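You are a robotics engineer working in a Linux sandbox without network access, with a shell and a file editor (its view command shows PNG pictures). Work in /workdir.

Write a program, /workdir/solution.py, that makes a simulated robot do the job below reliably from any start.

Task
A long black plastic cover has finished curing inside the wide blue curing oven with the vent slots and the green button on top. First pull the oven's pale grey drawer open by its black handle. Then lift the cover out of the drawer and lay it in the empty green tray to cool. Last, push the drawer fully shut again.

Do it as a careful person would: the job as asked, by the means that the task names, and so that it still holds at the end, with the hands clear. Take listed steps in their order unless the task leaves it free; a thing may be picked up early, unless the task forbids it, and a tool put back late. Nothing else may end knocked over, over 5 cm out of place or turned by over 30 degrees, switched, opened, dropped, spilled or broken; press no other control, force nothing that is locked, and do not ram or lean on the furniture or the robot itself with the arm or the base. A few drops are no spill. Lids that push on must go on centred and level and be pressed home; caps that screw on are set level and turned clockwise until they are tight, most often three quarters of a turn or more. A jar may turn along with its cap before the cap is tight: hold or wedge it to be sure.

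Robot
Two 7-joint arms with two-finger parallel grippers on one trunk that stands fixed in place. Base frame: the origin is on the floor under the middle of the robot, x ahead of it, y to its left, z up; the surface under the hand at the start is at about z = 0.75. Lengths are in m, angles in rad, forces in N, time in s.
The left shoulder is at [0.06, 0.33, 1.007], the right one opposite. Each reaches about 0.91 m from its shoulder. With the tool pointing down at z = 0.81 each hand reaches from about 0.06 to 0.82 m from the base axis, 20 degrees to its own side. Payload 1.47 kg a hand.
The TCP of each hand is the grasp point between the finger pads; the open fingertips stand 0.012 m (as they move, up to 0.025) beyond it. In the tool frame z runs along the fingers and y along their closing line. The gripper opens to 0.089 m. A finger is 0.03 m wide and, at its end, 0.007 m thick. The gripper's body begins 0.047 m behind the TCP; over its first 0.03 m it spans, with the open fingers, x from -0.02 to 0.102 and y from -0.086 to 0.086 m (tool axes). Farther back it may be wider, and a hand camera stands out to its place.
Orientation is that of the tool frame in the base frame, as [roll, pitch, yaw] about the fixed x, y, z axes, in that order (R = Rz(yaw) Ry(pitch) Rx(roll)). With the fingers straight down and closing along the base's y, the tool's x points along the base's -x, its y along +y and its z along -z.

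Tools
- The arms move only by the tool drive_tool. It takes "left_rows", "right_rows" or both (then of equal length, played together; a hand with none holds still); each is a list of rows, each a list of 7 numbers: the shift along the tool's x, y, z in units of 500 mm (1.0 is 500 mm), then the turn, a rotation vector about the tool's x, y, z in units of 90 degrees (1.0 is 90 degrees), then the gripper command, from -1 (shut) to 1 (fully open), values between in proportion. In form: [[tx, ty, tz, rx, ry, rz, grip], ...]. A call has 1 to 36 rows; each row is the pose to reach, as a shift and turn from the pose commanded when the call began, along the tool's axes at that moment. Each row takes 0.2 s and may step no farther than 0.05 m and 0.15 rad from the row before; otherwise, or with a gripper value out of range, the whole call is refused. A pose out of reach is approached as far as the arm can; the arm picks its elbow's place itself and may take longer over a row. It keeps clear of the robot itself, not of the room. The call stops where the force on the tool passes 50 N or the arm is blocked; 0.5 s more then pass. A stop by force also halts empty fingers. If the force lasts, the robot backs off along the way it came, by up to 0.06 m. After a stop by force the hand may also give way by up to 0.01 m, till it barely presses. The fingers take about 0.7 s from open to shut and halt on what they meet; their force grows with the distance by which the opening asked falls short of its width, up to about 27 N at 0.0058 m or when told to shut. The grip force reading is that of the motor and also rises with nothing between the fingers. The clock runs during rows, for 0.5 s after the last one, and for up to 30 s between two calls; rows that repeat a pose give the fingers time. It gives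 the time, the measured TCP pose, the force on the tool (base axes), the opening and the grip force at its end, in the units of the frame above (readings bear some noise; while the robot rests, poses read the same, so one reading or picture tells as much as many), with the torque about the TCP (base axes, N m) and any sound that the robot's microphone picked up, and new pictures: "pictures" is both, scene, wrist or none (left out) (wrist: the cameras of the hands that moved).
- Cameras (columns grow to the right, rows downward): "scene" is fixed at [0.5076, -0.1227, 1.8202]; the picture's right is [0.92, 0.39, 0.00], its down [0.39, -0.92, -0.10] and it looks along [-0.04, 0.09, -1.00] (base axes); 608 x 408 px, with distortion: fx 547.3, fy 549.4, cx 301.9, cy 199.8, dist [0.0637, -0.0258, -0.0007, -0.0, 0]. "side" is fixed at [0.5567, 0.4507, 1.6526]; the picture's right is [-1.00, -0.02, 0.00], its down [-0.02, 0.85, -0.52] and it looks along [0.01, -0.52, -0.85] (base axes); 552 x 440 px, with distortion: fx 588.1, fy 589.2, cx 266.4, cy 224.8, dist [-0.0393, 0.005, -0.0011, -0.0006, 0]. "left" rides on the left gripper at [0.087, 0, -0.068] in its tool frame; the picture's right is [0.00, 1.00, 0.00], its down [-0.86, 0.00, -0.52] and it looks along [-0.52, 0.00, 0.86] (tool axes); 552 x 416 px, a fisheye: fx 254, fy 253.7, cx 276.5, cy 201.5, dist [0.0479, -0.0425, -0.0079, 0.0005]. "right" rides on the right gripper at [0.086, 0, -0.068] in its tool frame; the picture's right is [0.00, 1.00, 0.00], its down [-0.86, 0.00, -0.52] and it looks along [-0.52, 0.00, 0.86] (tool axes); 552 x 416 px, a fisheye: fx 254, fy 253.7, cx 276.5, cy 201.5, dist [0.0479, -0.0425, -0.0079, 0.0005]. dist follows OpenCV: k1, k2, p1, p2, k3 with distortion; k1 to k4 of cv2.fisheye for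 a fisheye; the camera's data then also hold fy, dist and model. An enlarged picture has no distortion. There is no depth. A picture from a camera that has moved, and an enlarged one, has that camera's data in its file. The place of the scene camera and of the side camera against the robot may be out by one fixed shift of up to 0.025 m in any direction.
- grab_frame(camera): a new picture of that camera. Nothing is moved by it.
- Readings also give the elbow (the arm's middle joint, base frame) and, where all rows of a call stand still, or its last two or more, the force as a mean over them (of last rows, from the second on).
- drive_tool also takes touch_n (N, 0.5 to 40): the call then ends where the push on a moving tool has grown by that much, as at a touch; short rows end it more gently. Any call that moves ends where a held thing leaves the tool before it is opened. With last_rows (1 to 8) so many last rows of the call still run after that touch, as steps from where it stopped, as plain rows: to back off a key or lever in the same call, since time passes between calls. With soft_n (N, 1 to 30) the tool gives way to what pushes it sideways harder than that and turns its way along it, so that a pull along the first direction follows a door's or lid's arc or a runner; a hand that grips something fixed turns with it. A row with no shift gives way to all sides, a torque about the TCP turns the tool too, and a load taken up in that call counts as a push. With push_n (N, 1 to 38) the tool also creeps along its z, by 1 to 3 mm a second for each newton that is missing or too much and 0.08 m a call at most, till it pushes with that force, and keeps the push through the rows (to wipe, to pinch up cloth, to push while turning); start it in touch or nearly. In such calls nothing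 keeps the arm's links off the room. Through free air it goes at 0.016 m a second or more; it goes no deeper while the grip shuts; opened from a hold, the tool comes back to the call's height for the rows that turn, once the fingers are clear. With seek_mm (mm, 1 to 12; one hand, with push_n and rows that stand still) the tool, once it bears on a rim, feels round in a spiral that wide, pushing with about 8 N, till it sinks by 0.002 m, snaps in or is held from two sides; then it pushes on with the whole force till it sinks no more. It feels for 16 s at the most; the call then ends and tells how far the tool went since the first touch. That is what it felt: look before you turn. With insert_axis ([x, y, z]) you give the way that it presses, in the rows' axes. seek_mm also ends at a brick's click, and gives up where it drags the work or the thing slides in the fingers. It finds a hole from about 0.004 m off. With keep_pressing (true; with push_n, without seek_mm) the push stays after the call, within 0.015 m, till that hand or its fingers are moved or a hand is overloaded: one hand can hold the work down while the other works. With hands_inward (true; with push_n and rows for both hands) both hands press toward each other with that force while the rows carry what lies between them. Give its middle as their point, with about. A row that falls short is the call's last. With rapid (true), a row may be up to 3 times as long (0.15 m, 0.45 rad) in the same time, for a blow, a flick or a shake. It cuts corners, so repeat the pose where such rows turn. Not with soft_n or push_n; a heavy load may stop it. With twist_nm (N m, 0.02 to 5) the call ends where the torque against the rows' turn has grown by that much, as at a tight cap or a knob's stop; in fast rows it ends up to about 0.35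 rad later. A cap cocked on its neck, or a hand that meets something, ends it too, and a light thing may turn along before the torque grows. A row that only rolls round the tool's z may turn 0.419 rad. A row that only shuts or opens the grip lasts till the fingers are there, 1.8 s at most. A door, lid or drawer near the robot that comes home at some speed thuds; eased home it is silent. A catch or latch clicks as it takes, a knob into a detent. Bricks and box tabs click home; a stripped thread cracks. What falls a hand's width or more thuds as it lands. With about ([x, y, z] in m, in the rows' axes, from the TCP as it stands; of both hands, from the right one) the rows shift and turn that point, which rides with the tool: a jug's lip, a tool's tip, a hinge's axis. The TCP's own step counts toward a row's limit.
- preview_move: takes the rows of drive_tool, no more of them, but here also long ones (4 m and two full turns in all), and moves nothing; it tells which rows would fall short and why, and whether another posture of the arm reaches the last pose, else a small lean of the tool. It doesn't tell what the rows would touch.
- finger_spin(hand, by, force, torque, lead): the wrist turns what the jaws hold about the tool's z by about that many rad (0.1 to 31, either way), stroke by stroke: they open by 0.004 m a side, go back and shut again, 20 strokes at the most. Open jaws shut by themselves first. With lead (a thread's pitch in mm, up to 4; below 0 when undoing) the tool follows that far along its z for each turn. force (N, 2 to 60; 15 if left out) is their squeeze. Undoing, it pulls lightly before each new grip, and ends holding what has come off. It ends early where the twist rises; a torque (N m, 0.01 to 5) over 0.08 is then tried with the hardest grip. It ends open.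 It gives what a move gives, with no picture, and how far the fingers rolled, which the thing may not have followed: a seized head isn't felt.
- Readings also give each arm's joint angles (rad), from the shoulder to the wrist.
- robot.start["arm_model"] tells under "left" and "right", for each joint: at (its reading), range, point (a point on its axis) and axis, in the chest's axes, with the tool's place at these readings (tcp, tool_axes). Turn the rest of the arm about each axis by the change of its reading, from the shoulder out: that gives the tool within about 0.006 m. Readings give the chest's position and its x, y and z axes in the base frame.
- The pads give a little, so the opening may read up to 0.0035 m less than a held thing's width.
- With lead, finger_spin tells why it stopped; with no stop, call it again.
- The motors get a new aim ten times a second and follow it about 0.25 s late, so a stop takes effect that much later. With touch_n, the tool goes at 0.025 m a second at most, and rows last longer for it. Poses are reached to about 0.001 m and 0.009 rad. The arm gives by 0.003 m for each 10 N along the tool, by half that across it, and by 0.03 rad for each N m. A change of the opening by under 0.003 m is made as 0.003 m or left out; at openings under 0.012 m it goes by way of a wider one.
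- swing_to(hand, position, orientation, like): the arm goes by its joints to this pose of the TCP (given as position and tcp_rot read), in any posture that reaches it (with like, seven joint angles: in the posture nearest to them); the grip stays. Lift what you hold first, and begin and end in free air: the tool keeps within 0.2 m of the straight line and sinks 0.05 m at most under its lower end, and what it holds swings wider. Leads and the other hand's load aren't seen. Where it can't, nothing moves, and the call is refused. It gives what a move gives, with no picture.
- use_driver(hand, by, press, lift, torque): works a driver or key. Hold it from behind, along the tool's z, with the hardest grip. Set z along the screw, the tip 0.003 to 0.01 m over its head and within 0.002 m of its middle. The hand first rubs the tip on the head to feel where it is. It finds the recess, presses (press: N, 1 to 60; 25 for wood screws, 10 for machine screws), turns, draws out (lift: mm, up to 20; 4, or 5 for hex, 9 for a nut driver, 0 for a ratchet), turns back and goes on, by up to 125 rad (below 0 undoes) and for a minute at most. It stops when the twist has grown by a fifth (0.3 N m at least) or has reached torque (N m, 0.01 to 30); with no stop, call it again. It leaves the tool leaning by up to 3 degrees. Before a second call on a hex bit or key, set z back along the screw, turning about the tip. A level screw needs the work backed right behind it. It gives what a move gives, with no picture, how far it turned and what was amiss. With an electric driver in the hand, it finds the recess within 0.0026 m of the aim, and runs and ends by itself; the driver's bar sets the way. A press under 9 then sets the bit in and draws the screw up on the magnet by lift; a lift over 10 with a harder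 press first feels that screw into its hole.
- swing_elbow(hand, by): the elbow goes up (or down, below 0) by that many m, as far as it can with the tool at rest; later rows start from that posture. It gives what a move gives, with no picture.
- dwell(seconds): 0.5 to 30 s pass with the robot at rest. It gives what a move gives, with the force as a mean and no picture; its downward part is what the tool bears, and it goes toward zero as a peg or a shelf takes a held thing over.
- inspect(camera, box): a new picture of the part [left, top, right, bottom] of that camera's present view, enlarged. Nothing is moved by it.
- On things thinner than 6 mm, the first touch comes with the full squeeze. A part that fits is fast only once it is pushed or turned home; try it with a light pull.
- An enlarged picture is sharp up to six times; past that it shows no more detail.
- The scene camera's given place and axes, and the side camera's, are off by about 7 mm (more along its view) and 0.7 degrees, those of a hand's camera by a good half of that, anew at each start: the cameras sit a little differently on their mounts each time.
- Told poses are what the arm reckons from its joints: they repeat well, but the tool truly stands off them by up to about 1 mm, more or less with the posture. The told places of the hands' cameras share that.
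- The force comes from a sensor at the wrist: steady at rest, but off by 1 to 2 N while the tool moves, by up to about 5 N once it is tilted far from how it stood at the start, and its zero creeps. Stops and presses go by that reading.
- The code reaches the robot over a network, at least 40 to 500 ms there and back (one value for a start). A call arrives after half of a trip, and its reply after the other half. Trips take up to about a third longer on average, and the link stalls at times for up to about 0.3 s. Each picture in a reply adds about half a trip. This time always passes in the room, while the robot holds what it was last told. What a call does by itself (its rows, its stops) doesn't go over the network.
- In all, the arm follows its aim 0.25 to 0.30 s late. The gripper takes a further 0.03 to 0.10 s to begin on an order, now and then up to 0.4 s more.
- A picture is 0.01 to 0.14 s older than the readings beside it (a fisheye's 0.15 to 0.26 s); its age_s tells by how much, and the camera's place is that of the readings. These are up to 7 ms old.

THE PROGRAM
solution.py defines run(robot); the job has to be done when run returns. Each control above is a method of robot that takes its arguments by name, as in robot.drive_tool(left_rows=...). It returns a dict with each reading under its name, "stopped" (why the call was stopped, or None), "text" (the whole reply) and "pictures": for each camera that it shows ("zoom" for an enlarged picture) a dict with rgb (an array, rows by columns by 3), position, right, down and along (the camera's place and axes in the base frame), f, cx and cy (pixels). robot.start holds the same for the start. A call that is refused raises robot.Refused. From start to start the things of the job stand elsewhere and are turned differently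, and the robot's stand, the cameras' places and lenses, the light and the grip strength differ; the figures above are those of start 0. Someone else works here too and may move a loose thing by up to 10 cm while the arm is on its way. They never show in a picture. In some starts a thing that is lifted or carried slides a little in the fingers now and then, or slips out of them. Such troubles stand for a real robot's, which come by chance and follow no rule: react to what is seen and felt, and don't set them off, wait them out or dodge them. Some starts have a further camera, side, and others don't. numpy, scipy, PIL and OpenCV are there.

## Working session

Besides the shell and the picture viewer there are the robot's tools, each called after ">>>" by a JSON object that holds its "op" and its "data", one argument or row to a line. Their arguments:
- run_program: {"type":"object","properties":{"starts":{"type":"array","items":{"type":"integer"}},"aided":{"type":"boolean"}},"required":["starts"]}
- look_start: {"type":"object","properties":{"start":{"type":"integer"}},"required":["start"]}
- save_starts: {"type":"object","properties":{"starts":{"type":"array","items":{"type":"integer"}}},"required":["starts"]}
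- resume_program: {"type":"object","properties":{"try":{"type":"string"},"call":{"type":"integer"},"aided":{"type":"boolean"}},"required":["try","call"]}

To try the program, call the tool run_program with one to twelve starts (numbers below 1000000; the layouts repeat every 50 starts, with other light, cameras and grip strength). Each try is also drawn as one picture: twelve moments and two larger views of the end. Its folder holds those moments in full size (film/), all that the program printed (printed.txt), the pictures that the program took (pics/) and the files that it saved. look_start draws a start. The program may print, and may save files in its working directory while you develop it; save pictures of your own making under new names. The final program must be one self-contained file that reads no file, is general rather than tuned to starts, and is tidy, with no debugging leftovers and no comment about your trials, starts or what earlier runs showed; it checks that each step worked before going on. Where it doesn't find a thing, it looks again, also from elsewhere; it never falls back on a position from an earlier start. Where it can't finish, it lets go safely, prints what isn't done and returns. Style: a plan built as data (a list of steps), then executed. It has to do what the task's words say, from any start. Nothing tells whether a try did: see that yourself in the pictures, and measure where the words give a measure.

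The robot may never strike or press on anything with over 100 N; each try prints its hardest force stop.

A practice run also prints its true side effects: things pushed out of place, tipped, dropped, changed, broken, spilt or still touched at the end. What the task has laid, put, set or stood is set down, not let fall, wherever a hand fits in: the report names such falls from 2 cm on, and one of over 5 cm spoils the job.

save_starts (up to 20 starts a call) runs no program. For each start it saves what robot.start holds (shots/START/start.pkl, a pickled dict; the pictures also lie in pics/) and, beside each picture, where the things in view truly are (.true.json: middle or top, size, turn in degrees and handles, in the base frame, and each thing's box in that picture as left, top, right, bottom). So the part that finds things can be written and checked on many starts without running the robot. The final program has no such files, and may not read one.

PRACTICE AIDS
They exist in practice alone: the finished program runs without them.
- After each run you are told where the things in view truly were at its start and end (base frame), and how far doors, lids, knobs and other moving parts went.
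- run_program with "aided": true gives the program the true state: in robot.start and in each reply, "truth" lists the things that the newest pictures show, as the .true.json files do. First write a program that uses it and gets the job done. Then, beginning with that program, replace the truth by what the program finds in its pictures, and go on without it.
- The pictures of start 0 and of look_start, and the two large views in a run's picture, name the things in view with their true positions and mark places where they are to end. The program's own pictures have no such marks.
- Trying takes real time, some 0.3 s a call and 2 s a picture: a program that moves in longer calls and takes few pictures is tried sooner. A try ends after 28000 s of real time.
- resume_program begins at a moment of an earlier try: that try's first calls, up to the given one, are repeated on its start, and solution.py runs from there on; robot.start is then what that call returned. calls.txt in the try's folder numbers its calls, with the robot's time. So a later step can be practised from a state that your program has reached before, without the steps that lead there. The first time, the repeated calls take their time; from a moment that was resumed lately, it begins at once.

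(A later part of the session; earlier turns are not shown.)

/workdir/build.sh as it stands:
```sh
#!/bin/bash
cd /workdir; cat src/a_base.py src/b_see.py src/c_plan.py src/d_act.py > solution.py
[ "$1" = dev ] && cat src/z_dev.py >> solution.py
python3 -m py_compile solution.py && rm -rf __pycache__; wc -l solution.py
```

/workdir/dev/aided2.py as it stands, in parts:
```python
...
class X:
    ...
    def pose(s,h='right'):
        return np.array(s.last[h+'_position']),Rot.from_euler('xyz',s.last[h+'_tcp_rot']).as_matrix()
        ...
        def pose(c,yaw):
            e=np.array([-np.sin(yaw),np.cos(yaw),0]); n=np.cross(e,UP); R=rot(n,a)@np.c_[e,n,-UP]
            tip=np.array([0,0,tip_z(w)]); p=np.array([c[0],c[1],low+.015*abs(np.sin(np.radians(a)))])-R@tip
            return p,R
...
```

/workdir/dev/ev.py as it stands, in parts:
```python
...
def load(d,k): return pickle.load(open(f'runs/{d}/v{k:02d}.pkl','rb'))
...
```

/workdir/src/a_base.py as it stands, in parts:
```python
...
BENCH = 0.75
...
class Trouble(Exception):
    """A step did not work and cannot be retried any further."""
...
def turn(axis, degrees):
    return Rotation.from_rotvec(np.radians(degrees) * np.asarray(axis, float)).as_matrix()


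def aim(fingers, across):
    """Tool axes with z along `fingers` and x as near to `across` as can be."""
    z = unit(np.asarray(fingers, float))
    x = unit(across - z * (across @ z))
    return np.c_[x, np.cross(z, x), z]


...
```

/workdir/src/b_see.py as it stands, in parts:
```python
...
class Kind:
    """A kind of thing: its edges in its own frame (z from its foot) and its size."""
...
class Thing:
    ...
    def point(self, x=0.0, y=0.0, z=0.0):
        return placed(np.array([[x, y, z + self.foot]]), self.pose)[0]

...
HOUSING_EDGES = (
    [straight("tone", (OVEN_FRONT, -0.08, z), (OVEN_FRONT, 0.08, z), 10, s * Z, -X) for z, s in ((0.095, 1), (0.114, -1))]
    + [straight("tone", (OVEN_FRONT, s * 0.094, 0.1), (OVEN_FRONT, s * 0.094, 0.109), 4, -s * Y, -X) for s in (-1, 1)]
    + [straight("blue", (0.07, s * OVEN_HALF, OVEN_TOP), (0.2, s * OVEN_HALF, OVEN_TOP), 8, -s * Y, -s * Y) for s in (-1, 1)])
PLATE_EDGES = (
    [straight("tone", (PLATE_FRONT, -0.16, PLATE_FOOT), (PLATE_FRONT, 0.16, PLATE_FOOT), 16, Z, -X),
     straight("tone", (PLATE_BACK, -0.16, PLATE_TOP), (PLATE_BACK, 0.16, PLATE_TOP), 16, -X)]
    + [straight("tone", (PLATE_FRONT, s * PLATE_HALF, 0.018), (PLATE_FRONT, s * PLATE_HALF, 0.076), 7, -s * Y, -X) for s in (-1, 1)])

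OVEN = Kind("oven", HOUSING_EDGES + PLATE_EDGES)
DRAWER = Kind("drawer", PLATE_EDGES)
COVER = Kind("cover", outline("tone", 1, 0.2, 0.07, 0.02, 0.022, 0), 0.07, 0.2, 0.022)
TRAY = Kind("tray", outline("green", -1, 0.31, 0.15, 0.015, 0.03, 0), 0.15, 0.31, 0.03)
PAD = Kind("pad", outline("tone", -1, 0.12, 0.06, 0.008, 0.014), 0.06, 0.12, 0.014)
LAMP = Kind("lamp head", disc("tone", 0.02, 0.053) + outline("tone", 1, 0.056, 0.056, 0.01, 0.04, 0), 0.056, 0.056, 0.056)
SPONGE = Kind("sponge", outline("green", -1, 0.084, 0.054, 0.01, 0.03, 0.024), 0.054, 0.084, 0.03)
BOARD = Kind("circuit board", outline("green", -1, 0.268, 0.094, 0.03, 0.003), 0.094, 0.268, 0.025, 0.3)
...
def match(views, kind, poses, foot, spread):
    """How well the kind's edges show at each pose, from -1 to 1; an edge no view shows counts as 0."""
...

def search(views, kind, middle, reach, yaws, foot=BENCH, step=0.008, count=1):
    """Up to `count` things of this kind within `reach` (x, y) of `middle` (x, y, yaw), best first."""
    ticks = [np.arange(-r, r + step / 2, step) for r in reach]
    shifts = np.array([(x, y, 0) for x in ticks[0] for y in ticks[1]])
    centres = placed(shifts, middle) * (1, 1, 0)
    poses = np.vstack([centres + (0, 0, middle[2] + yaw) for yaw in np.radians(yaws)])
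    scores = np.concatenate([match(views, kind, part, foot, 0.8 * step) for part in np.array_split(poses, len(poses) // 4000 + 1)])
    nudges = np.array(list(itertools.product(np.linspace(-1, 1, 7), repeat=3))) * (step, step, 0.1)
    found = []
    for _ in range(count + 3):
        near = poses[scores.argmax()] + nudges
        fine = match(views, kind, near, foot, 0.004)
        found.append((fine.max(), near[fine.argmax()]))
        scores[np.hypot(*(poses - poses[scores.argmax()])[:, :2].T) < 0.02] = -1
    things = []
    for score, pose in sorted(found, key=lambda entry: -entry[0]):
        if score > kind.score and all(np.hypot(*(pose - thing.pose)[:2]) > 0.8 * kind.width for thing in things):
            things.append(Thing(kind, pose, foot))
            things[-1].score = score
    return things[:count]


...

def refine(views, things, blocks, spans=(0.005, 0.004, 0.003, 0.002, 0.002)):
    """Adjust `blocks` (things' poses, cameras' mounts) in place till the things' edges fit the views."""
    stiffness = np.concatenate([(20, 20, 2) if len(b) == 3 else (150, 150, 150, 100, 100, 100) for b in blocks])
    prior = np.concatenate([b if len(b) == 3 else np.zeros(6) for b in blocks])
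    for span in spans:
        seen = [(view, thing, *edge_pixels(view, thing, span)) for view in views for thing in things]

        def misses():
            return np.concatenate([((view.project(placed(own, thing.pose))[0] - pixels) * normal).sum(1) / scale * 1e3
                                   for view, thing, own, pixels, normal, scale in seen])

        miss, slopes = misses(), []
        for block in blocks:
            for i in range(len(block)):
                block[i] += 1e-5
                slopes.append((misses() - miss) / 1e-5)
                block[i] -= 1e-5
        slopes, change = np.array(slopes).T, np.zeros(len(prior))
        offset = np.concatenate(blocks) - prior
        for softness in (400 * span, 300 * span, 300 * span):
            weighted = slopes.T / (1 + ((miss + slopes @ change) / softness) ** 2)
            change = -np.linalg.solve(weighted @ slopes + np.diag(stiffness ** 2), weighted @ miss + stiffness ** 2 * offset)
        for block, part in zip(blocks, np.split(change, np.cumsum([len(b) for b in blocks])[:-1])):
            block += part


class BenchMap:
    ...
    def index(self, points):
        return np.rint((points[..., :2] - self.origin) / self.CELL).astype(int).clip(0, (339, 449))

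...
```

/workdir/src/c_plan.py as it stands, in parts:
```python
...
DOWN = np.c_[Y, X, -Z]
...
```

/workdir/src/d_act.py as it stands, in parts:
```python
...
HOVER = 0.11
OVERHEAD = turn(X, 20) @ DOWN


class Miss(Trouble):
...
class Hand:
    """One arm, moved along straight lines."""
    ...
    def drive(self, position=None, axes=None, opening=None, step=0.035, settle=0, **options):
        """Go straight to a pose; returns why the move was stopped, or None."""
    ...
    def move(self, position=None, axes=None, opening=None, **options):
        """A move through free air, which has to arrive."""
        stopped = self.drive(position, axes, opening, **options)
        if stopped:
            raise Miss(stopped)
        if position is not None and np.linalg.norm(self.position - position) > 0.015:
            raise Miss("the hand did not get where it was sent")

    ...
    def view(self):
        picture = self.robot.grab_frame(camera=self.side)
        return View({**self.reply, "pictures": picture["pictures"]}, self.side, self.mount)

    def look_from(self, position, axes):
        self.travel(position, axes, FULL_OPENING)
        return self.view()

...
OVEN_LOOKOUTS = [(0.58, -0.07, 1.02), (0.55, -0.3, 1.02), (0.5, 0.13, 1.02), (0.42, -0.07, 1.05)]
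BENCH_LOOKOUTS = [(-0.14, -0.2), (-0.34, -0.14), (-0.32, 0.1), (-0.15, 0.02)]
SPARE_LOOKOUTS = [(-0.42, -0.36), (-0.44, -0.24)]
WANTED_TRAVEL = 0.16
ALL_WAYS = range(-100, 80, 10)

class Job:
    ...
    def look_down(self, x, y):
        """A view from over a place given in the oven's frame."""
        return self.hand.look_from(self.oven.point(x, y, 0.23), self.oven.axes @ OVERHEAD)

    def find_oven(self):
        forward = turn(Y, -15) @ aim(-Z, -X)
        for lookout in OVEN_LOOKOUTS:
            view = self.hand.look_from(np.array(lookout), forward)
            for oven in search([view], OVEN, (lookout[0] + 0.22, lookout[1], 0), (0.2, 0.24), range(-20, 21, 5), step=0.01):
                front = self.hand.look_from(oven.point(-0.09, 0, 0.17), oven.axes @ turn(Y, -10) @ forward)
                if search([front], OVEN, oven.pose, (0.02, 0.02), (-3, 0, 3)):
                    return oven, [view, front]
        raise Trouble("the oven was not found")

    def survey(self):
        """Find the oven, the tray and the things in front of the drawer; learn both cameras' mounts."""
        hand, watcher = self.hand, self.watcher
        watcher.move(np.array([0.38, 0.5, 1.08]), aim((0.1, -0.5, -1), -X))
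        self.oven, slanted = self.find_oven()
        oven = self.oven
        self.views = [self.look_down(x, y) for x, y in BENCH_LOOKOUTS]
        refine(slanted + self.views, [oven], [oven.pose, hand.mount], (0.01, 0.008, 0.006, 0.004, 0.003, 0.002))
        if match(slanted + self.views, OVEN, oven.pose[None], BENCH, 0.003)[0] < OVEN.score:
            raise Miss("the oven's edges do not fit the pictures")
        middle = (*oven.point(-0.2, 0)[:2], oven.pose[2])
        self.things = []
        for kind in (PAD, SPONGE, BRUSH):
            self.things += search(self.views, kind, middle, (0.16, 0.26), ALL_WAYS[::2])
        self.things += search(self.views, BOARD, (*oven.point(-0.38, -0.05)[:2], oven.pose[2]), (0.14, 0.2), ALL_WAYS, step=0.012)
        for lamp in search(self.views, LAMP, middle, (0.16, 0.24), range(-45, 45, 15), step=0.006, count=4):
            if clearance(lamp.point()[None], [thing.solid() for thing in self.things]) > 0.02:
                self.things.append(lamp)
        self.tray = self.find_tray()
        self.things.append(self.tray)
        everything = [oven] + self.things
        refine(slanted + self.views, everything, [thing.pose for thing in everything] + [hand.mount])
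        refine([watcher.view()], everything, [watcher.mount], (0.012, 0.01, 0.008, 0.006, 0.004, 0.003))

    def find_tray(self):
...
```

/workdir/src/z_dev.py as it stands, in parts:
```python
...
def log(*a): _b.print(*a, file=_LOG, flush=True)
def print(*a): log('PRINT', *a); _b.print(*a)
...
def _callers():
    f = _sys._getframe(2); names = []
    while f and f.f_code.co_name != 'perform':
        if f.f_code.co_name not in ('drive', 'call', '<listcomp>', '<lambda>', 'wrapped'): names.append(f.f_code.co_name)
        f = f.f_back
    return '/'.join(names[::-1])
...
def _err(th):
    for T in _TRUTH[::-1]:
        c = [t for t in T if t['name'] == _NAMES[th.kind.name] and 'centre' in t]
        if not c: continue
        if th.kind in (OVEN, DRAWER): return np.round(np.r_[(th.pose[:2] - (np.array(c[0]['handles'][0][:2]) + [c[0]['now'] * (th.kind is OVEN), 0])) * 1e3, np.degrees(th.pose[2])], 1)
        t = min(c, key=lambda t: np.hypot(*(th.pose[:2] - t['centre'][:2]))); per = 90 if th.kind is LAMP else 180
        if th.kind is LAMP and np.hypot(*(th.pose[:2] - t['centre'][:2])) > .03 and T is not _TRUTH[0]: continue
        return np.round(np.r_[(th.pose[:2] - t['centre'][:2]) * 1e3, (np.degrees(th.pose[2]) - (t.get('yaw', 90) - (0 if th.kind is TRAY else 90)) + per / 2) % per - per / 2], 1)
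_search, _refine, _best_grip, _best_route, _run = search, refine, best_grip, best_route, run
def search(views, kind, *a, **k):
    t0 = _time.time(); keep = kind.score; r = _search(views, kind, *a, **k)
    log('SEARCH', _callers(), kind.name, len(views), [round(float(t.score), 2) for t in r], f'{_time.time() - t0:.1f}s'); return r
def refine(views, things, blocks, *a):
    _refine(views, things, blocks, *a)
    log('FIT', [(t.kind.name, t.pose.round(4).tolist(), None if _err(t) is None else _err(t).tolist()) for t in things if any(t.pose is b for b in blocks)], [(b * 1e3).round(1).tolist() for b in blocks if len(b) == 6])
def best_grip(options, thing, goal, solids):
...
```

View /workdir/dev/a.png

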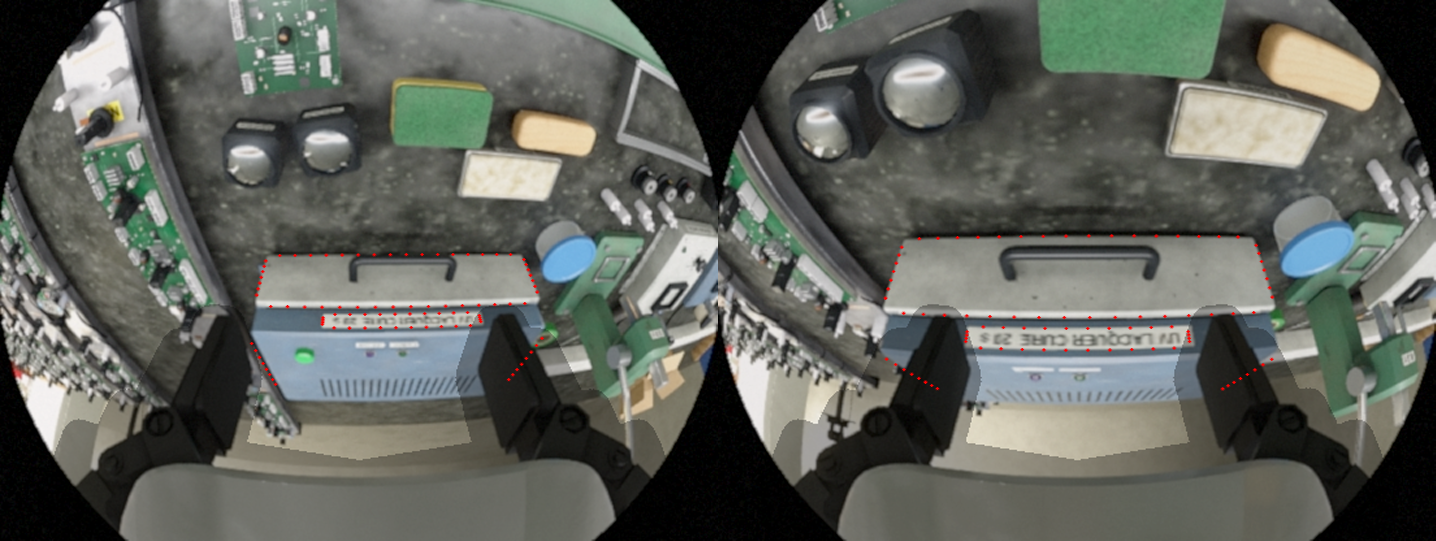

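```bash
cd /workdir && python3 - <<'EOF'
import re
p='src/d_act.py'; s=open(p).read()
a=s.index("    def find_oven(self):"); b=s.index("        middle = (*oven.point(-0.2, 0)[:2], oven.pose[2])")
s=s[:a]+'''    def find_oven(self):
        hand = self.hand
        forward = turn(Y, -28) @ aim(-Z, -X)
        for lookout in OVEN_LOOKOUTS:
            hand.mount[:] = 0
            views = [hand.look_from(np.array(lookout), forward)]
            for oven in search(views, OVEN, (lookout[0] + 0.22, lookout[1], 0), (0.2, 0.24), range(-20, 21, 5), step=0.01):
                views.append(hand.look_from(oven.point(-0.09, 0, 0.17), oven.axes @ turn(Y, -10) @ forward))
                refine(views, [oven], [oven.pose, hand.mount], ROUGH_SPANS)
                if match(views, OVEN, oven.pose[None], BENCH, 0.004)[0] > 0.6:
                    return oven, views
        raise Trouble("the oven was not found")

    def survey(self):
        """Find the oven, the tray and the things in front of the drawer; learn both cameras' mounts."""
        hand, watcher = self.hand, self.watcher
        watcher.move(np.array([0.38, 0.45, 1.1]), SIDELONG)
        self.oven, slanted = self.find_oven()
        oven = self.oven
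        self.views = [self.look_down(x, y) for x, y in BENCH_LOOKOUTS]
        refine(slanted + self.views, [oven], [oven.pose, hand.mount], ROUGH_SPANS)
'''+s[b:]
s=s.replace('''        refine([watcher.view()], everything, [watcher.mount], (0.012, 0.01, 0.008, 0.006, 0.004, 0.003))
''','''        refine([watcher.look_from(self.tray.point() + (0, 0.3, 0.35), SIDELONG)], [self.tray], [watcher.mount], ROUGH_SPANS)
''')
s=s.replace("OVERHEAD = turn(X, 20) @ DOWN\n","OVERHEAD = turn(X, 20) @ DOWN\nSIDELONG = turn(X, -24) @ DOWN\n")
s=s.replace("WANTED_TRAVEL = 0.16\n","ROUGH_SPANS = (0.012, 0.009, 0.006, 0.004, 0.003, 0.002)\nWANTED_TRAVEL = 0.16\n")
s=s.replace("refine([watcher.look_from(self.tray.point() + (0, 0.3, 0.35), SIDELONG)], [self.tray], [watcher.mount], ROUGH_SPANS)",
 "watcher.move(self.tray.point() + (0, 0.3, 0.35), SIDELONG, settle=2)\n        refine([watcher.view()], [self.tray], [watcher.mount], ROUGH_SPANS)")
open(p,'w').write(s)
p='src/b_see.py'; s=open(p).read()
s=s.replace("            things[-1].score = score\n","")
s=s.replace('OVEN = Kind("oven", HOUSING_EDGES + PLATE_EDGES)','OVEN = Kind("oven", HOUSING_EDGES + PLATE_EDGES, score=0.4)')
s=s.replace("0.15, 0.31, 0.03)","0.15, 0.31, 0.03, 0.35)").replace("0.056, 0.056, 0.056)","0.056, 0.056, 0.056, 0.44)")
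open(p,'w').write(s)
p='src/z_dev.py'; s=open(p).read()
a=s.index("def search(views"); b=s.index("def refine(views")
s=s[:a]+'''def search(views, kind, *a, **k):
    t0 = _time.time(); r = _search(views, replace(kind, score=-1), *a, **k)
    for t in r: t.kind = kind; t.score = match(views, kind, t.pose[None], t.foot, 0.004)[0]
    log('SEARCH', _callers(), kind.name, len(views), [(round(float(t.score), 2), None if _err(t) is None else int(np.hypot(*_err(t)[:2]))) for t in r], f'{_time.time() - t0:.1f}s')
    return [t for t in r if t.score > kind.score]
'''+s[b:]
s=s.replace("(0 if th.kind is TRAY else 90)","(0 if th.kind in (TRAY, BOARD) else 90)")
open(p,'w').write(s)
EOF
./build.sh dev
```

```text
1087 solution.py
```

>>> {"op": "run_program", "data": {
  "starts": [0,21,15,26],
  "aided": true
}}

```text
start 0: the program ran to its end; ended at 7 s after 4 calls; force stops 0; side effects: none; picture: runs/011_start0/film.png
truly, at the start (base frame, m): curing box drawer middle [0.888, -0.12, 0.784], slid to 0.0 (shut 0.0, open 0.17); black yoke cover middle [0.932, -0.152, 0.78], turned 68.0 degrees; green pass tray top [0.37, 0.0, 0.754], turned 0.0 degrees; lamp head middle [0.59, -0.325, 0.778], turned -100.0 degrees; lamp head middle [0.58, -0.25, 0.778], turned -82.0 degrees; driver board middle [0.402, -0.29, 0.762], turned -88.0 degrees; sponge middle [0.555, -0.145, 0.765]; green pass tray middle [0.37, 0.0, 0.765], turned 0.0 degrees; board brush middle [0.56, -0.02, 0.767], turned -90.0 degrees; alcohol pad middle [0.626, -0.05, 0.757], turned -90.0 degrees; curing box start button middle [0.89, -0.24, 0.88], slid to -0.0 (shut 0.0, open 0.004); white-dot hub bearing middle [0.69, 0.215, 0.775], slid to 0.0 (shut 0.0, open 0.007); white-dot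 spindle hub middle [0.69, 0.215, 0.761], turned -90.0 degrees
truly, at the end (base frame, m): curing box drawer middle [0.888, -0.12, 0.784], slid to 0.0 (shut 0.0, open 0.17); black yoke cover middle [0.932, -0.152, 0.78], turned 68.0 degrees; green pass tray top [0.37, 0.0, 0.754], turned 0.0 degrees; lamp head middle [0.59, -0.325, 0.778], turned -100.0 degrees; lamp head middle [0.58, -0.25, 0.778], turned -82.0 degrees; driver board middle [0.402, -0.29, 0.762], turned -88.0 degrees; sponge middle [0.555, -0.145, 0.765]; lamp head middle [0.575, 0.445, 0.778], turned -84.0 degrees; board brush middle [0.56, -0.02, 0.767], turned -90.0 degrees; alcohol pad middle [0.626, -0.05, 0.757], turned -90.0 degrees; lamp head middle [0.57, 0.515, 0.778], turned -84.0 degrees; curing box start button middle [0.89, -0.24, 0.88], slid to -0.0 (shut 0.0, open 0.004); lamp head middle [0.665, 0.435, 0.778], turned -87.0 degrees; motor pinion middle [0.568, 0.625, 0.782], turned to -0.0 degrees (shut 0.0, open 360.0); green pass tray middle [0.37, 0.0, 0.765], turned 0.0 degrees; lamp head middle [0.66, 0.51, 0.778], turned -101.0 degrees
truly, parts that move: curing box drawer slides from 0 (shut) to 170 (open) mm: 0 at the start, 0 to 0 on the way, 0 at the end; curing box start button slides from 0 (shut) to 4 (open) mm: -0 at the start, -0 to -0 on the way, -0 at the end; white-dot hub bearing slides from 0 (shut) to 7 (open) mm: 0 at the start, 0 to 0 on the way, 0 at the end; motor pinion turns from 0 (shut) to 360 (open) degrees: -0 at the start, -0 to -0 on the way, -0 at the end
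look over the bench: the hand did not get where it was sent
look over the bench: the hand did not get where it was sent
Not done: the drawer was not opened and the cover was not moved

start 21: the program ran to its end; ended at 6 s after 4 calls; force stops 0; side effects: none; picture: runs/011_start21/film.png
truly, at the start (base frame, m): curing box drawer middle [0.838, -0.02, 0.784], slid to 0.0 (shut 0.0, open 0.17); black yoke cover middle [0.927, -0.062, 0.78], turned -98.0 degrees; green pass tray top [0.405, 0.15, 0.754], turned 0.0 degrees; driver board middle [0.437, -0.14, 0.762], turned -88.0 degrees; lamp head middle [0.625, -0.175, 0.778], turned -100.0 degrees; lamp head middle [0.615, -0.1, 0.778], turned -82.0 degrees; green pass tray middle [0.405, 0.15, 0.765], turned 0.0 degrees; sponge middle [0.59, 0.005, 0.765]; board brush middle [0.595, 0.13, 0.767], turned -90.0 degrees; white-dot hub bearing middle [0.64, 0.315, 0.775], slid to 0.0 (shut 0.0, open 0.007); white-dot spindle hub middle [0.64, 0.315, 0.761], turned -90.0 degrees; white spacer middle [0.678, 0.262, 0.768], turned -90.0 degrees; alcohol pad middle [0.661, 0.1, 0.757], turned -90.0 degrees; curing box start button middle [0.84, -0.14, 0.88], slid to -0.0 (shut 0.0, open 0.004); yellow-dot hub bearing middle [0.645, 0.375, 0.775], slid to 0.0 (shut 0.0, open 0.007); yellow-dot spindle hub middle [0.645, 0.375, 0.761], turned -90.0 degrees
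truly, at the end (base frame, m): curing box drawer middle [0.838, -0.02, 0.784], slid to 0.0 (shut 0.0, open 0.17); black yoke cover middle [0.927, -0.062, 0.78], turned -98.0 degrees; green pass tray top [0.405, 0.15, 0.754], turned 0.0 degrees; driver board middle [0.437, -0.14, 0.762], turned -88.0 degrees; lamp head middle [0.625, -0.175, 0.778], turned -100.0 degrees; lamp head middle [0.615, -0.1, 0.778], turned -82.0 degrees; sponge middle [0.59, 0.005, 0.765]; lamp head middle [0.525, 0.545, 0.778], turned -84.0 degrees; board brush middle [0.595, 0.13, 0.767], turned -90.0 degrees; curing box start button middle [0.84, -0.14, 0.88], slid to -0.0 (shut 0.0, open 0.004); green pass tray middle [0.405, 0.15, 0.765], turned 0.0 degrees; alcohol pad middle [0.661, 0.1, 0.757], turned -90.0 degrees; lamp head middle [0.52, 0.615, 0.778], turned -84.0 degrees; red-dot hub bearing middle [0.64, 0.435, 0.775], slid to 0.0 (shut 0.0, open 0.007); yellow-dot hub bearing middle [0.645, 0.375, 0.775], slid to 0.0 (shut 0.0, open 0.007); lamp head middle [0.615, 0.535, 0.778], turned -87.0 degrees
truly, parts that move: curing box drawer slides from 0 (shut) to 170 (open) mm: 0 at the start, 0 to 0 on the way, 0 at the end; white-dot hub bearing slides from 0 (shut) to 7 (open) mm: 0 at the start, 0 to 0 on the way, 0 at the end; curing box start button slides from 0 (shut) to 4 (open) mm: -0 at the start, -0 to -0 on the way, -0 at the end; yellow-dot hub bearing slides from 0 (shut) to 7 (open) mm: 0 at the start, 0 to 0 on the way, 0 at the end; red-dot hub bearing slides from 0 (shut) to 7 (open) mm: 0 at the start, 0 to 0 on the way, 0 at the end
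look over the bench: the hand did not get where it was sent
look over the bench: the hand did not get where it was sent
Not done: the drawer was not opened and the cover was not moved

start 15: the program ran to its end; ended at 6 s after 4 calls; force stops 0; side effects: none; picture: runs/011_start15/film.png
truly, at the start (base frame, m): curing box drawer middle [0.838, -0.12, 0.784], slid to 0.0 (shut 0.0, open 0.17); black yoke cover middle [0.898, -0.116, 0.78], turned -87.0 degrees; green pass tray top [0.32, 0.015, 0.754], turned 0.0 degrees; board brush middle [0.51, -0.005, 0.767], turned -90.0 degrees; lamp head middle [0.54, -0.31, 0.778], turned -100.0 degrees; lamp head middle [0.53, -0.235, 0.778], turned -82.0 degrees; white-dot hub bearing middle [0.64, 0.215, 0.775], slid to 0.0 (shut 0.0, open 0.007); alcohol pad middle [0.576, -0.035, 0.757], turned -90.0 degrees; white-dot spindle hub middle [0.64, 0.215, 0.761], turned -90.0 degrees; white spacer middle [0.678, 0.162, 0.768], turned -90.0 degrees; green pass tray middle [0.32, 0.015, 0.765], turned 0.0 degrees; yellow-dot hub bearing middle [0.645, 0.275, 0.775], slid to 0.0 (shut 0.0, open 0.007); driver board middle [0.352, -0.275, 0.762], turned -88.0 degrees; sponge middle [0.505, -0.13, 0.765]; white spacer middle [0.699, 0.199, 0.768], turned -90.0 degrees; yellow-dot spindle hub middle [0.645, 0.275, 0.761], turned -90.0 degrees
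truly, at the end (base frame, m): curing box drawer middle [0.838, -0.12, 0.784], slid to 0.0 (shut 0.0, open 0.17); black yoke cover middle [0.898, -0.116, 0.78], turned -87.0 degrees; green pass tray top [0.32, 0.015, 0.754], turned 0.0 degrees; lamp head middle [0.54, -0.31, 0.778], turned -100.0 degrees; lamp head middle [0.53, -0.235, 0.778], turned -82.0 degrees; driver board middle [0.352, -0.275, 0.762], turned -88.0 degrees; sponge middle [0.505, -0.13, 0.765]; lamp head middle [0.525, 0.445, 0.778], turned -84.0 degrees; lamp head middle [0.52, 0.515, 0.778], turned -84.0 degrees; lamp head middle [0.615, 0.435, 0.778], turned -87.0 degrees; red-dot hub bearing middle [0.64, 0.335, 0.775], slid to 0.0 (shut 0.0, open 0.007); lamp head middle [0.61, 0.51, 0.778], turned -101.0 degrees; alcohol pad middle [0.576, -0.035, 0.757], turned -90.0 degrees; curing box start button middle [0.84, -0.24, 0.88], slid to -0.0 (shut 0.0, open 0.004); board brush middle [0.51, -0.005, 0.767], turned -90.0 degrees; red-dot spindle hub middle [0.64, 0.335, 0.761], turned -90.0 degrees
truly, parts that move: curing box drawer slides from 0 (shut) to 170 (open) mm: 0 at the start, 0 to 0 on the way, 0 at the end; white-dot hub bearing slides from 0 (shut) to 7 (open) mm: 0 at the start, 0 to 0 on the way, 0 at the end; yellow-dot hub bearing slides from 0 (shut) to 7 (open) mm: 0 at the start, 0 to 0 on the way, 0 at the end; red-dot hub bearing slides from 0 (shut) to 7 (open) mm: 0 at the start, 0 to 0 on the way, 0 at the end; curing box start button slides from 0 (shut) to 4 (open) mm: -0 at the start, -0 to -0 on the way, -0 at the end
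look over the bench: the hand did not get where it was sent
look over the bench: the hand did not get where it was sent
Not done: the drawer was not opened and the cover was not moved

start 26: the program ran to its end; ended at 8 s after 4 calls; force stops 0; side effects: none; picture: runs/011_start26/film.png
truly, at the start (base frame, m): curing box drawer middle [0.888, -0.07, 0.784], slid to 0.0 (shut 0.0, open 0.17); black yoke cover middle [0.94, -0.124, 0.78], turned 123.0 degrees; green pass tray top [0.451, 0.1, 0.754], turned 0.0 degrees; board brush middle [0.641, 0.08, 0.767], turned -90.0 degrees; white-dot hub bearing middle [0.69, 0.265, 0.775], slid to 0.0 (shut 0.0, open 0.007); green pass tray middle [0.451, 0.1, 0.765], turned 0.0 degrees; white-dot spindle hub middle [0.69, 0.265, 0.761], turned -90.0 degrees; white spacer middle [0.728, 0.212, 0.768], turned -90.0 degrees; yellow-dot hub bearing middle [0.695, 0.325, 0.775], slid to 0.0 (shut 0.0, open 0.007); alcohol pad middle [0.707, 0.05, 0.757], turned -90.0 degrees; white spacer middle [0.749, 0.249, 0.768], turned -90.0 degrees; yellow-dot spindle hub middle [0.695, 0.325, 0.761], turned -90.0 degrees; white spacer middle [0.737, 0.291, 0.768], turned -90.0 degrees; lid middle [0.815, 0.165, 0.791], turned -90.0 degrees; sponge middle [0.636, -0.045, 0.765]; press ram middle [0.85, 0.28, 0.915], slid to 0.0 (shut 0.0, open 0.05)
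truly, at the end (base frame, m): curing box drawer middle [0.888, -0.07, 0.784], slid to 0.0 (shut 0.0, open 0.17); black yoke cover middle [0.94, -0.124, 0.78], turned 123.0 degrees; green pass tray top [0.451, 0.1, 0.754], turned 0.0 degrees; driver board middle [0.483, -0.19, 0.762], turned -88.0 degrees; lamp head middle [0.575, 0.495, 0.778], turned -84.0 degrees; lamp head middle [0.57, 0.565, 0.778], turned -84.0 degrees; red-dot hub bearing middle [0.69, 0.385, 0.775], slid to 0.0 (shut 0.0, open 0.007); lamp head middle [0.665, 0.485, 0.778], turned -87.0 degrees; yellow-dot hub bearing middle [0.695, 0.325, 0.775], slid to 0.0 (shut 0.0, open 0.007); lamp head middle [0.661, -0.15, 0.778], turned -82.0 degrees; lamp head middle [0.671, -0.225, 0.778], turned -100.0 degrees; red-dot spindle hub middle [0.69, 0.385, 0.761], turned -90.0 degrees; white-dot hub bearing middle [0.69, 0.265, 0.775], slid to 0.0 (shut 0.0, open 0.007); yellow-dot spindle hub middle [0.695, 0.325, 0.761], turned -90.0 degrees; green pass tray middle [0.451, 0.1, 0.765], turned 0.0 degrees; white-dot spindle hub middle [0.69, 0.265, 0.761], turned -90.0 degrees
truly, parts that move: curing box drawer slides from 0 (shut) to 170 (open) mm: 0 at the start, 0 to 0 on the way, 0 at the end; white-dot hub bearing slides from 0 (shut) to 7 (open) mm: 0 at the start, 0 to 0 on the way, 0 at the end; yellow-dot hub bearing slides from 0 (shut) to 7 (open) mm: 0 at the start, 0 to 0 on the way, 0 at the end; press ram slides from 0 (shut) to 50 (open) mm: 0 at the start, 0 to 0 on the way, 0 at the end; red-dot hub bearing slides from 0 (shut) to 7 (open) mm: 0 at the start, 0 to 0 on the way, 0 at the end
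look over the bench: the hand did not get where it was sent
look over the bench: the hand did not get where it was sent
Not done: the drawer was not opened and the cover was not moved
```

```bash
cd /workdir && cut -c1-400 runs/011_start0/log.txt; python3 - <<'EOF'
import pickle,numpy as np
s=pickle.load(open('shots/0/start.pkl','rb'))
for h in ('left','right'):
    print(h,[ (j['range'],j['at']) for j in s['arm_model'][h]['joints']] if 'joints' in s['arm_model'][h] else s['arm_model'][h])
import glob
for k in range(0,30):
    try: s=pickle.load(open(f'shots/{k}/start.pkl','rb'))
    except Exception as e: continue
    print(k,s['left_position'],s['left_tcp_rot'],s['left_joint angles'][-1],s['right_position'],s['right_tcp_rot'],s['right_joint angles'][-1])
EOF
ls dev
```

```text
  1 3.7 survey/move [0.3803, 0.3917, 1.0942] F [0.1, -0.1, -0.1] w 0.0887  ["left hand out of reach, approached as far as the arm can: row 12 (row 12: the arm would meet the robot's body; short by 0.007 m and 0.035 rad)"]
PRINT look over the bench: the hand did not get where it was sent
  2 4.6 let_go [0.5263, -0.3039, 1.0302] F [0.2, -0.2, 0.3] w 0.0887  
  3 6.1 survey/move [0.3805, 0.3903, 1.093] F [0.2, -0.1, 0.0] w 0.0887  ["left hand out of reach, approached as far as the arm can: row 1 (row 1: the arm would meet the robot's body; short by 0.02 m and 0.087 rad)"]
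PRINT look over the bench: the hand did not get where it was sent
  4 6.9 let_go [0.5263, -0.3039, 1.0302] F [0.2, -0.3, 0.3] w 0.0887  
PRINT Not done: the drawer was not opened and the cover was not moved
left {'at': [0.72902, -0.24295, -0.06353, 2.03645, -0.01501, 1.3467, -2.47121], 'range': [[-3.05433, 3.05433], [-2.02458, 2.05949], [-3.05433, 3.05433], [-0.05236, 3.15905], [-3.05433, 3.05433], [-1.65806, 3.10669], [-3.05433, 3.05433]], 'point': [[0.06, 0.33, 0.0], [0.06, 0.33, 0.0], [0.0074, 0.377, 0.2844], [0.0476, 0.3456, 0.297], [0.3234, 0.1283, 0.2968], [0.3234, 0.1283, 0.2968], [0.383, 0.0809, 0.1998]], 'axis': [[0.0, 0.0, -1.0], [0.6661, 0.7459, 0.0], [0.1795, -0.1602, -0.9706], [0.6187, 0.7854, -0.0153], [-0.764, 0.6061, 0.2214], [0.6214, 0.7835, -0.0006], [-0.0004, 0.0011, 1.0]], 'slides': [False, False, False, False, False, False, False], 'tcp': [0.3831, 0.0808, 0.05], 'tool_axes': [[-1.0, 0.0001, -0.0004], [0.0001, 1.0, -0.0011], [0.0004, -0.0011, -1.0]]}
right {'at': [-1.43449, 0.53686, 1.78216, 1.87605, -0.5318, 1.41441, -2.66721], 'range': [[-3.05433, 3.05433], [-2.02458, 2.05949], [-3.05433, 3.05433], [-0.05236, 3.15905], [-3.05433, 3.05433], [-1.65806, 3.10669], [-3.05433, 3.05433]], 'point': [[0.06, -0.33, 0.0], [0.06, -0.33, 0.0], [0.0804, -0.4785, 0.2518], [0.1299, -0.4621, 0.2574], [0.4583, -0.3384, 0.27], [0.4583, -0.3384, 0.27], [0.5261, -0.3039, 0.173]], 'axis': [[0.0, 0.0, 1.0], [0.9907, 0.1359, 0.0], [0.0695, -0.5068, 0.8593], [-0.322, 0.8039, 0.5001], [0.8797, 0.4493, -0.1559], [-0.455, 0.8905, -0.0008], [0.0003, -0.0008, -1.0]], 'slides': [False, False, False, False, False, False, False], 'tcp': [0.5261, -0.3041, 0.0232], 'tool_axes': [[-1.0, 0.002, -0.0003], [0.002, 1.0, -0.0008], [0.0003, -0.0008, -1.0]]}
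0 [0.383, 0.0806, 1.0569] [-3.14, 0.0, 3.141] -2.471 [0.5261, -0.3042, 1.0302] [-3.141, 0.0, 3.14] -2.667
1 [0.4398, 0.1452, 1.007] [-3.141, 0.0, 3.142] -2.651 [0.4169, -0.2006, 1.0658] [-3.142, 0.0, -3.142] -2.419
2 [0.4407, 0.1413, 1.0569] [-3.141, 0.0, 3.14] -2.63 [0.4333, -0.1632, 1.0478] [3.141, 0.002, 3.139] -2.429
3 [0.4113, 0.2124, 1.0595] [3.141, 0.0, -3.142] -2.721 [0.4331, -0.1607, 1.0555] [3.14, 0.0, 3.141] -2.435
4 [0.4409, 0.1414, 1.0155] [-3.141, 0.0, 3.142] -2.646 [0.5727, -0.276, 0.9567] [-3.141, 0.0, -3.142] -2.602
5 [0.4235, 0.1867, 1.0292] [-3.141, 0.0, 3.138] -2.695 [0.5888, -0.2292, 0.9645] [-3.14, 0.0, -3.141] -2.456
6 [0.4505, 0.1066, 1.0508] [3.141, 0.0, -3.141] -2.623 [0.4176, -0.2, 1.0235] [-3.142, 0.002, -3.142] -2.419
7 [0.3961, 0.2398, 1.066] [3.14, -0.001, 3.141] -2.299 [0.4504, -0.1062, 1.0213] [-3.141, 0.0, -3.141] -2.621
8 [0.5776, 0.3103, 1.0182] [-3.14, 0.0, 3.14] -2.524 [0.4115, -0.2117, 1.0661] [3.142, 0.0, 3.141] -2.421
9 [0.4196, 0.1941, 1.0614] [-3.142, 0.0, 3.138] -2.704 [0.5901, -0.2975, 0.9709] [-3.141, 0.002, 3.14] -2.623
10 [0.4125, 0.2102, 1.0627] [-3.142, 0.0, 3.141] -2.717 [0.4288, -0.1751, 1.0511] [3.141, 0.002, 3.14] -2.424
11 [0.4434, 0.1321, 1.0277] [3.141, -0.002, 3.14] -2.616 [0.4924, -0.2405, 0.9883] [3.138, 0.0, 3.138] -2.751
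12 [0.4441, 0.1298, 1.0059] [3.14, -0.002, -3.142] -2.625 [0.5647, -0.3085, 0.9767] [-3.141, 0.0, 3.14] -2.587
13 [0.431, 0.1688, 1.0218] [-3.14, 0.002, -3.142] -2.676 [0.4112, -0.2118, 1.0264] [-3.141, 0.002, -3.141] -2.414
14 [0.5464, 0.1836, 0.9652] [-3.14, 0.0, -3.14] -2.391 [0.4128, -0.2094, 1.0605] [-3.142, 0.002, 3.141] -2.423
15 [0.5011, 0.1042, 0.9926] [3.141, 0.0, -3.141] -2.655 [0.4852, -0.294, 1.0346] [3.141, 0.0, -3.141] -2.813
16 [0.5206, 0.157, 0.9676] [-3.142, 0.0, 3.141] -2.772 [0.3782, -0.2668, 1.064] [3.141, 0.0, 3.14] -2.426
17 [0.4886, 0.2153, 0.9914] [-3.141, 0.0, -3.14] -2.532 [0.4388, -0.1457, 1.0556] [-3.138, -0.001, -3.14] -2.475
18 [0.4107, 0.2144, 1.066] [3.142, 0.0, 3.142] -2.634 [0.6022, -0.1869, 0.9753] [-3.142, 0.0, 3.142] -2.67
19 [0.426, 0.1794, 1.059] [-3.14, 0.0, 3.141] -2.684 [0.3919, -0.2453, 1.0663] [-3.141, 0.003, -3.141] -2.423
20 [0.5651, 0.3137, 0.9724] [-3.14, 0.0, 3.14] -2.595 [0.5343, -0.2333, 0.9799] [3.14, 0.002, 3.141] -2.587
21 [0.419, 0.1964, 1.0293] [-3.142, 0.0, -3.141] -2.702 [0.4702, -0.1721, 0.9678] [3.141, 0.0, 3.142] -2.744
22 [0.4293, 0.1727, 1.0411] [-3.141, 0.0, 3.14] -2.677 [0.3784, -0.2663, 1.063] [-3.141, 0.002, -3.141] -2.426
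23 [0.4421, 0.1356, 1.0053] [-3.142, 0.0, 3.14] -2.642 [0.4644, -0.3217, 1.0241] [3.142, 0.0, 3.14] -2.756
24 [0.4838, 0.2958, 0.9918] [-3.138, 0.0, -3.141] -2.73 [0.558, -0.2036, 0.9733] [3.141, 0.0, 3.141] -2.388
25 [0.4287, 0.1739, 1.0137] [3.142, 0.0, 3.142] -2.681 [0.407, -0.2199, 1.0441] [-3.139, 0.0, -3.142] -2.414
26 [0.5719, 0.1687, 0.967] [-3.141, 0.0, -3.141] -2.784 [0.4101, -0.2147, 1.0659] [3.142, 0.0, 3.138] -2.419
27 [0.4077, 0.2192, 1.0455] [-3.142, 0.0, 3.141] -2.724 [0.428, -0.1749, 1.0106] [-3.14, -0.001, 3.141] -2.436
28 [0.3987, 0.2341, 1.0362] [3.141, 0.0, 3.14] -2.74 [0.4901, -0.2221, 0.9617] [3.14, 0.0, 3.141] -2.704
29 [0.4365, 0.1536, 1.0419] [3.141, 0.0, 3.141] -2.656 [0.4601, -0.234, 0.9775] [3.141, 0.0, 3.14] -2.606
a.png
aided1.py
aided2.py
b.png
cam.py
ev.py
explib.py
kin.py
log.py
m1.png
m2.png
m3.png
meas.py
meas2.py
meas3.py
mont.py
plan.py
t1.py
t2.py
t3.py
t4.py
table.py
tmp.py
tmp2.py
```

```bash
cd /workdir && cat src/a_base.py src/b_see.py src/c_plan.py src/d_act.py > solution.py && cat >> solution.py <<'EOF'

import pickle
def run(robot):
    w=Hand(robot,'left'); f=open('log.txt','w')
    T=np.array([t for t in robot.start['truth'] if t['name']=='green pass tray' and 'centre' in t][0]['centre']); T[2]=.75
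    k=0
    for yaw,lean,dx,dy,z in [(0,0,0,.3,.3),(30,10,-.05,.3,.3),(45,15,-.05,.3,.3),(60,15,-.03,.3,.3),(90,10,0,.3,.3),(90,20,0,.3,.27),(90,20,0,.28,.3),(90,24,0,.3,.35)]:
        A=turn(X,-lean)@turn(Z,-yaw)@aim(-Z,-X)
        w.drive(T+(dx,dy,z),A,settle=2)
        L=w.reply
        print(yaw,lean,dx,dy,z,(w.position-T).round(3),L['left_joint angles'],L['left_elbow'],[l[:200] for l in L['text'].split('\n') if 'reach' in l],file=f,flush=True)
        P=robot.grab_frame(camera='left'); pickle.dump({**L,**P},open(f'v{k:02d}.pkl','wb')); k+=1
EOF
```

```text
(no output)
```

>>> {"op": "run_program", "data": {
  "starts": [15,26],
  "aided": true
}}

```text
start 15: the program ran to its end; ended at 16 s after 16 calls; force stops 0; side effects: none; picture: runs/012_start15/film.png
truly, at the start (base frame, m): curing box drawer middle [0.838, -0.12, 0.784], slid to 0.0 (shut 0.0, open 0.17); black yoke cover middle [0.898, -0.116, 0.78], turned -87.0 degrees; green pass tray top [0.32, 0.015, 0.754], turned 0.0 degrees; board brush middle [0.51, -0.005, 0.767], turned -90.0 degrees; lamp head middle [0.54, -0.31, 0.778], turned -100.0 degrees; lamp head middle [0.53, -0.235, 0.778], turned -82.0 degrees; white-dot hub bearing middle [0.64, 0.215, 0.775], slid to 0.0 (shut 0.0, open 0.007); alcohol pad middle [0.576, -0.035, 0.757], turned -90.0 degrees; white-dot spindle hub middle [0.64, 0.215, 0.761], turned -90.0 degrees; white spacer middle [0.678, 0.162, 0.768], turned -90.0 degrees; green pass tray middle [0.32, 0.015, 0.765], turned 0.0 degrees; yellow-dot hub bearing middle [0.645, 0.275, 0.775], slid to 0.0 (shut 0.0, open 0.007); driver board middle [0.352, -0.275, 0.762], turned -88.0 degrees; sponge middle [0.505, -0.13, 0.765]; white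 spacer middle [0.699, 0.199, 0.768], turned -90.0 degrees; yellow-dot spindle hub middle [0.645, 0.275, 0.761], turned -90.0 degrees
truly, at the end (base frame, m): curing box drawer middle [0.838, -0.12, 0.784], slid to 0.0 (shut 0.0, open 0.17); black yoke cover middle [0.898, -0.116, 0.78], turned -87.0 degrees; green pass tray top [0.32, 0.015, 0.754], turned 0.0 degrees; lamp head middle [0.54, -0.31, 0.778], turned -100.0 degrees; lamp head middle [0.53, -0.235, 0.778], turned -82.0 degrees; driver board middle [0.352, -0.275, 0.762], turned -88.0 degrees; sponge middle [0.505, -0.13, 0.765]; alcohol pad middle [0.576, -0.035, 0.757], turned -90.0 degrees; curing box start button middle [0.84, -0.24, 0.88], slid to -0.0 (shut 0.0, open 0.004); board brush middle [0.51, -0.005, 0.767], turned -90.0 degrees; lamp head middle [0.525, 0.445, 0.778], turned -84.0 degrees; lamp head middle [0.52, 0.515, 0.778], turned -84.0 degrees; green pass tray middle [0.32, 0.015, 0.765], turned 0.0 degrees
truly, parts that move: curing box drawer slides from 0 (shut) to 170 (open) mm: 0 at the start, 0 to 0 on the way, 0 at the end; white-dot hub bearing slides from 0 (shut) to 7 (open) mm: 0 at the start, 0 to 0 on the way, 0 at the end; yellow-dot hub bearing slides from 0 (shut) to 7 (open) mm: 0 at the start, 0 to 0 on the way, 0 at the end; curing box start button slides from 0 (shut) to 4 (open) mm: -0 at the start, -0 to -0 on the way, -0 at the end; red-dot hub bearing slides from 0 (shut) to 7 (open) mm: 0 at the start, 0 to 0 on the way, 0 at the end

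start 26: the program ran to its end; ended at 17 s after 16 calls; force stops 0; side effects: none; picture: runs/012_start26/film.png
truly, at the start (base frame, m): curing box drawer middle [0.888, -0.07, 0.784], slid to 0.0 (shut 0.0, open 0.17); black yoke cover middle [0.94, -0.124, 0.78], turned 123.0 degrees; green pass tray top [0.451, 0.1, 0.754], turned 0.0 degrees; board brush middle [0.641, 0.08, 0.767], turned -90.0 degrees; white-dot hub bearing middle [0.69, 0.265, 0.775], slid to 0.0 (shut 0.0, open 0.007); green pass tray middle [0.451, 0.1, 0.765], turned 0.0 degrees; white-dot spindle hub middle [0.69, 0.265, 0.761], turned -90.0 degrees; white spacer middle [0.728, 0.212, 0.768], turned -90.0 degrees; yellow-dot hub bearing middle [0.695, 0.325, 0.775], slid to 0.0 (shut 0.0, open 0.007); alcohol pad middle [0.707, 0.05, 0.757], turned -90.0 degrees; white spacer middle [0.749, 0.249, 0.768], turned -90.0 degrees; yellow-dot spindle hub middle [0.695, 0.325, 0.761], turned -90.0 degrees; white spacer middle [0.737, 0.291, 0.768], turned -90.0 degrees; lid middle [0.815, 0.165, 0.791], turned -90.0 degrees; sponge middle [0.636, -0.045, 0.765]; press ram middle [0.85, 0.28, 0.915], slid to 0.0 (shut 0.0, open 0.05)
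truly, at the end (base frame, m): curing box drawer middle [0.888, -0.07, 0.784], slid to 0.0 (shut 0.0, open 0.17); black yoke cover middle [0.94, -0.124, 0.78], turned 123.0 degrees; green pass tray top [0.451, 0.1, 0.754], turned 0.0 degrees; driver board middle [0.483, -0.19, 0.762], turned -88.0 degrees; lamp head middle [0.575, 0.495, 0.778], turned -84.0 degrees; lamp head middle [0.57, 0.565, 0.778], turned -84.0 degrees; lamp head middle [0.665, 0.485, 0.778], turned -87.0 degrees; red-dot hub bearing middle [0.69, 0.385, 0.775], slid to 0.0 (shut 0.0, open 0.007); lamp head middle [0.661, -0.15, 0.778], turned -82.0 degrees; lamp head middle [0.671, -0.225, 0.778], turned -100.0 degrees; yellow-dot hub bearing middle [0.695, 0.325, 0.775], slid to 0.0 (shut 0.0, open 0.007); red-dot spindle hub middle [0.69, 0.385, 0.761], turned -90.0 degrees; lamp head middle [0.66, 0.56, 0.778], turned -101.0 degrees; yellow-dot spindle hub middle [0.695, 0.325, 0.761], turned -90.0 degrees; white-dot hub bearing middle [0.69, 0.265, 0.775], slid to 0.0 (shut 0.0, open 0.007); motor pinion middle [0.568, 0.675, 0.782], turned to -0.0 degrees (shut 0.0, open 360.0)
truly, parts that move: curing box drawer slides from 0 (shut) to 170 (open) mm: 0 at the start, 0 to 0 on the way, 0 at the end; white-dot hub bearing slides from 0 (shut) to 7 (open) mm: 0 at the start, 0 to 0 on the way, 0 at the end; yellow-dot hub bearing slides from 0 (shut) to 7 (open) mm: 0 at the start, 0 to 0 on the way, 0 at the end; press ram slides from 0 (shut) to 50 (open) mm: 0 at the start, 0 to 0 on the way, 0 at the end; red-dot hub bearing slides from 0 (shut) to 7 (open) mm: 0 at the start, 0 to 0 on the way, 0 at the end; motor pinion turns from 0 (shut) to 360 (open) degrees: -0 at the start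, -0 to -0 on the way, -0 at the end
```

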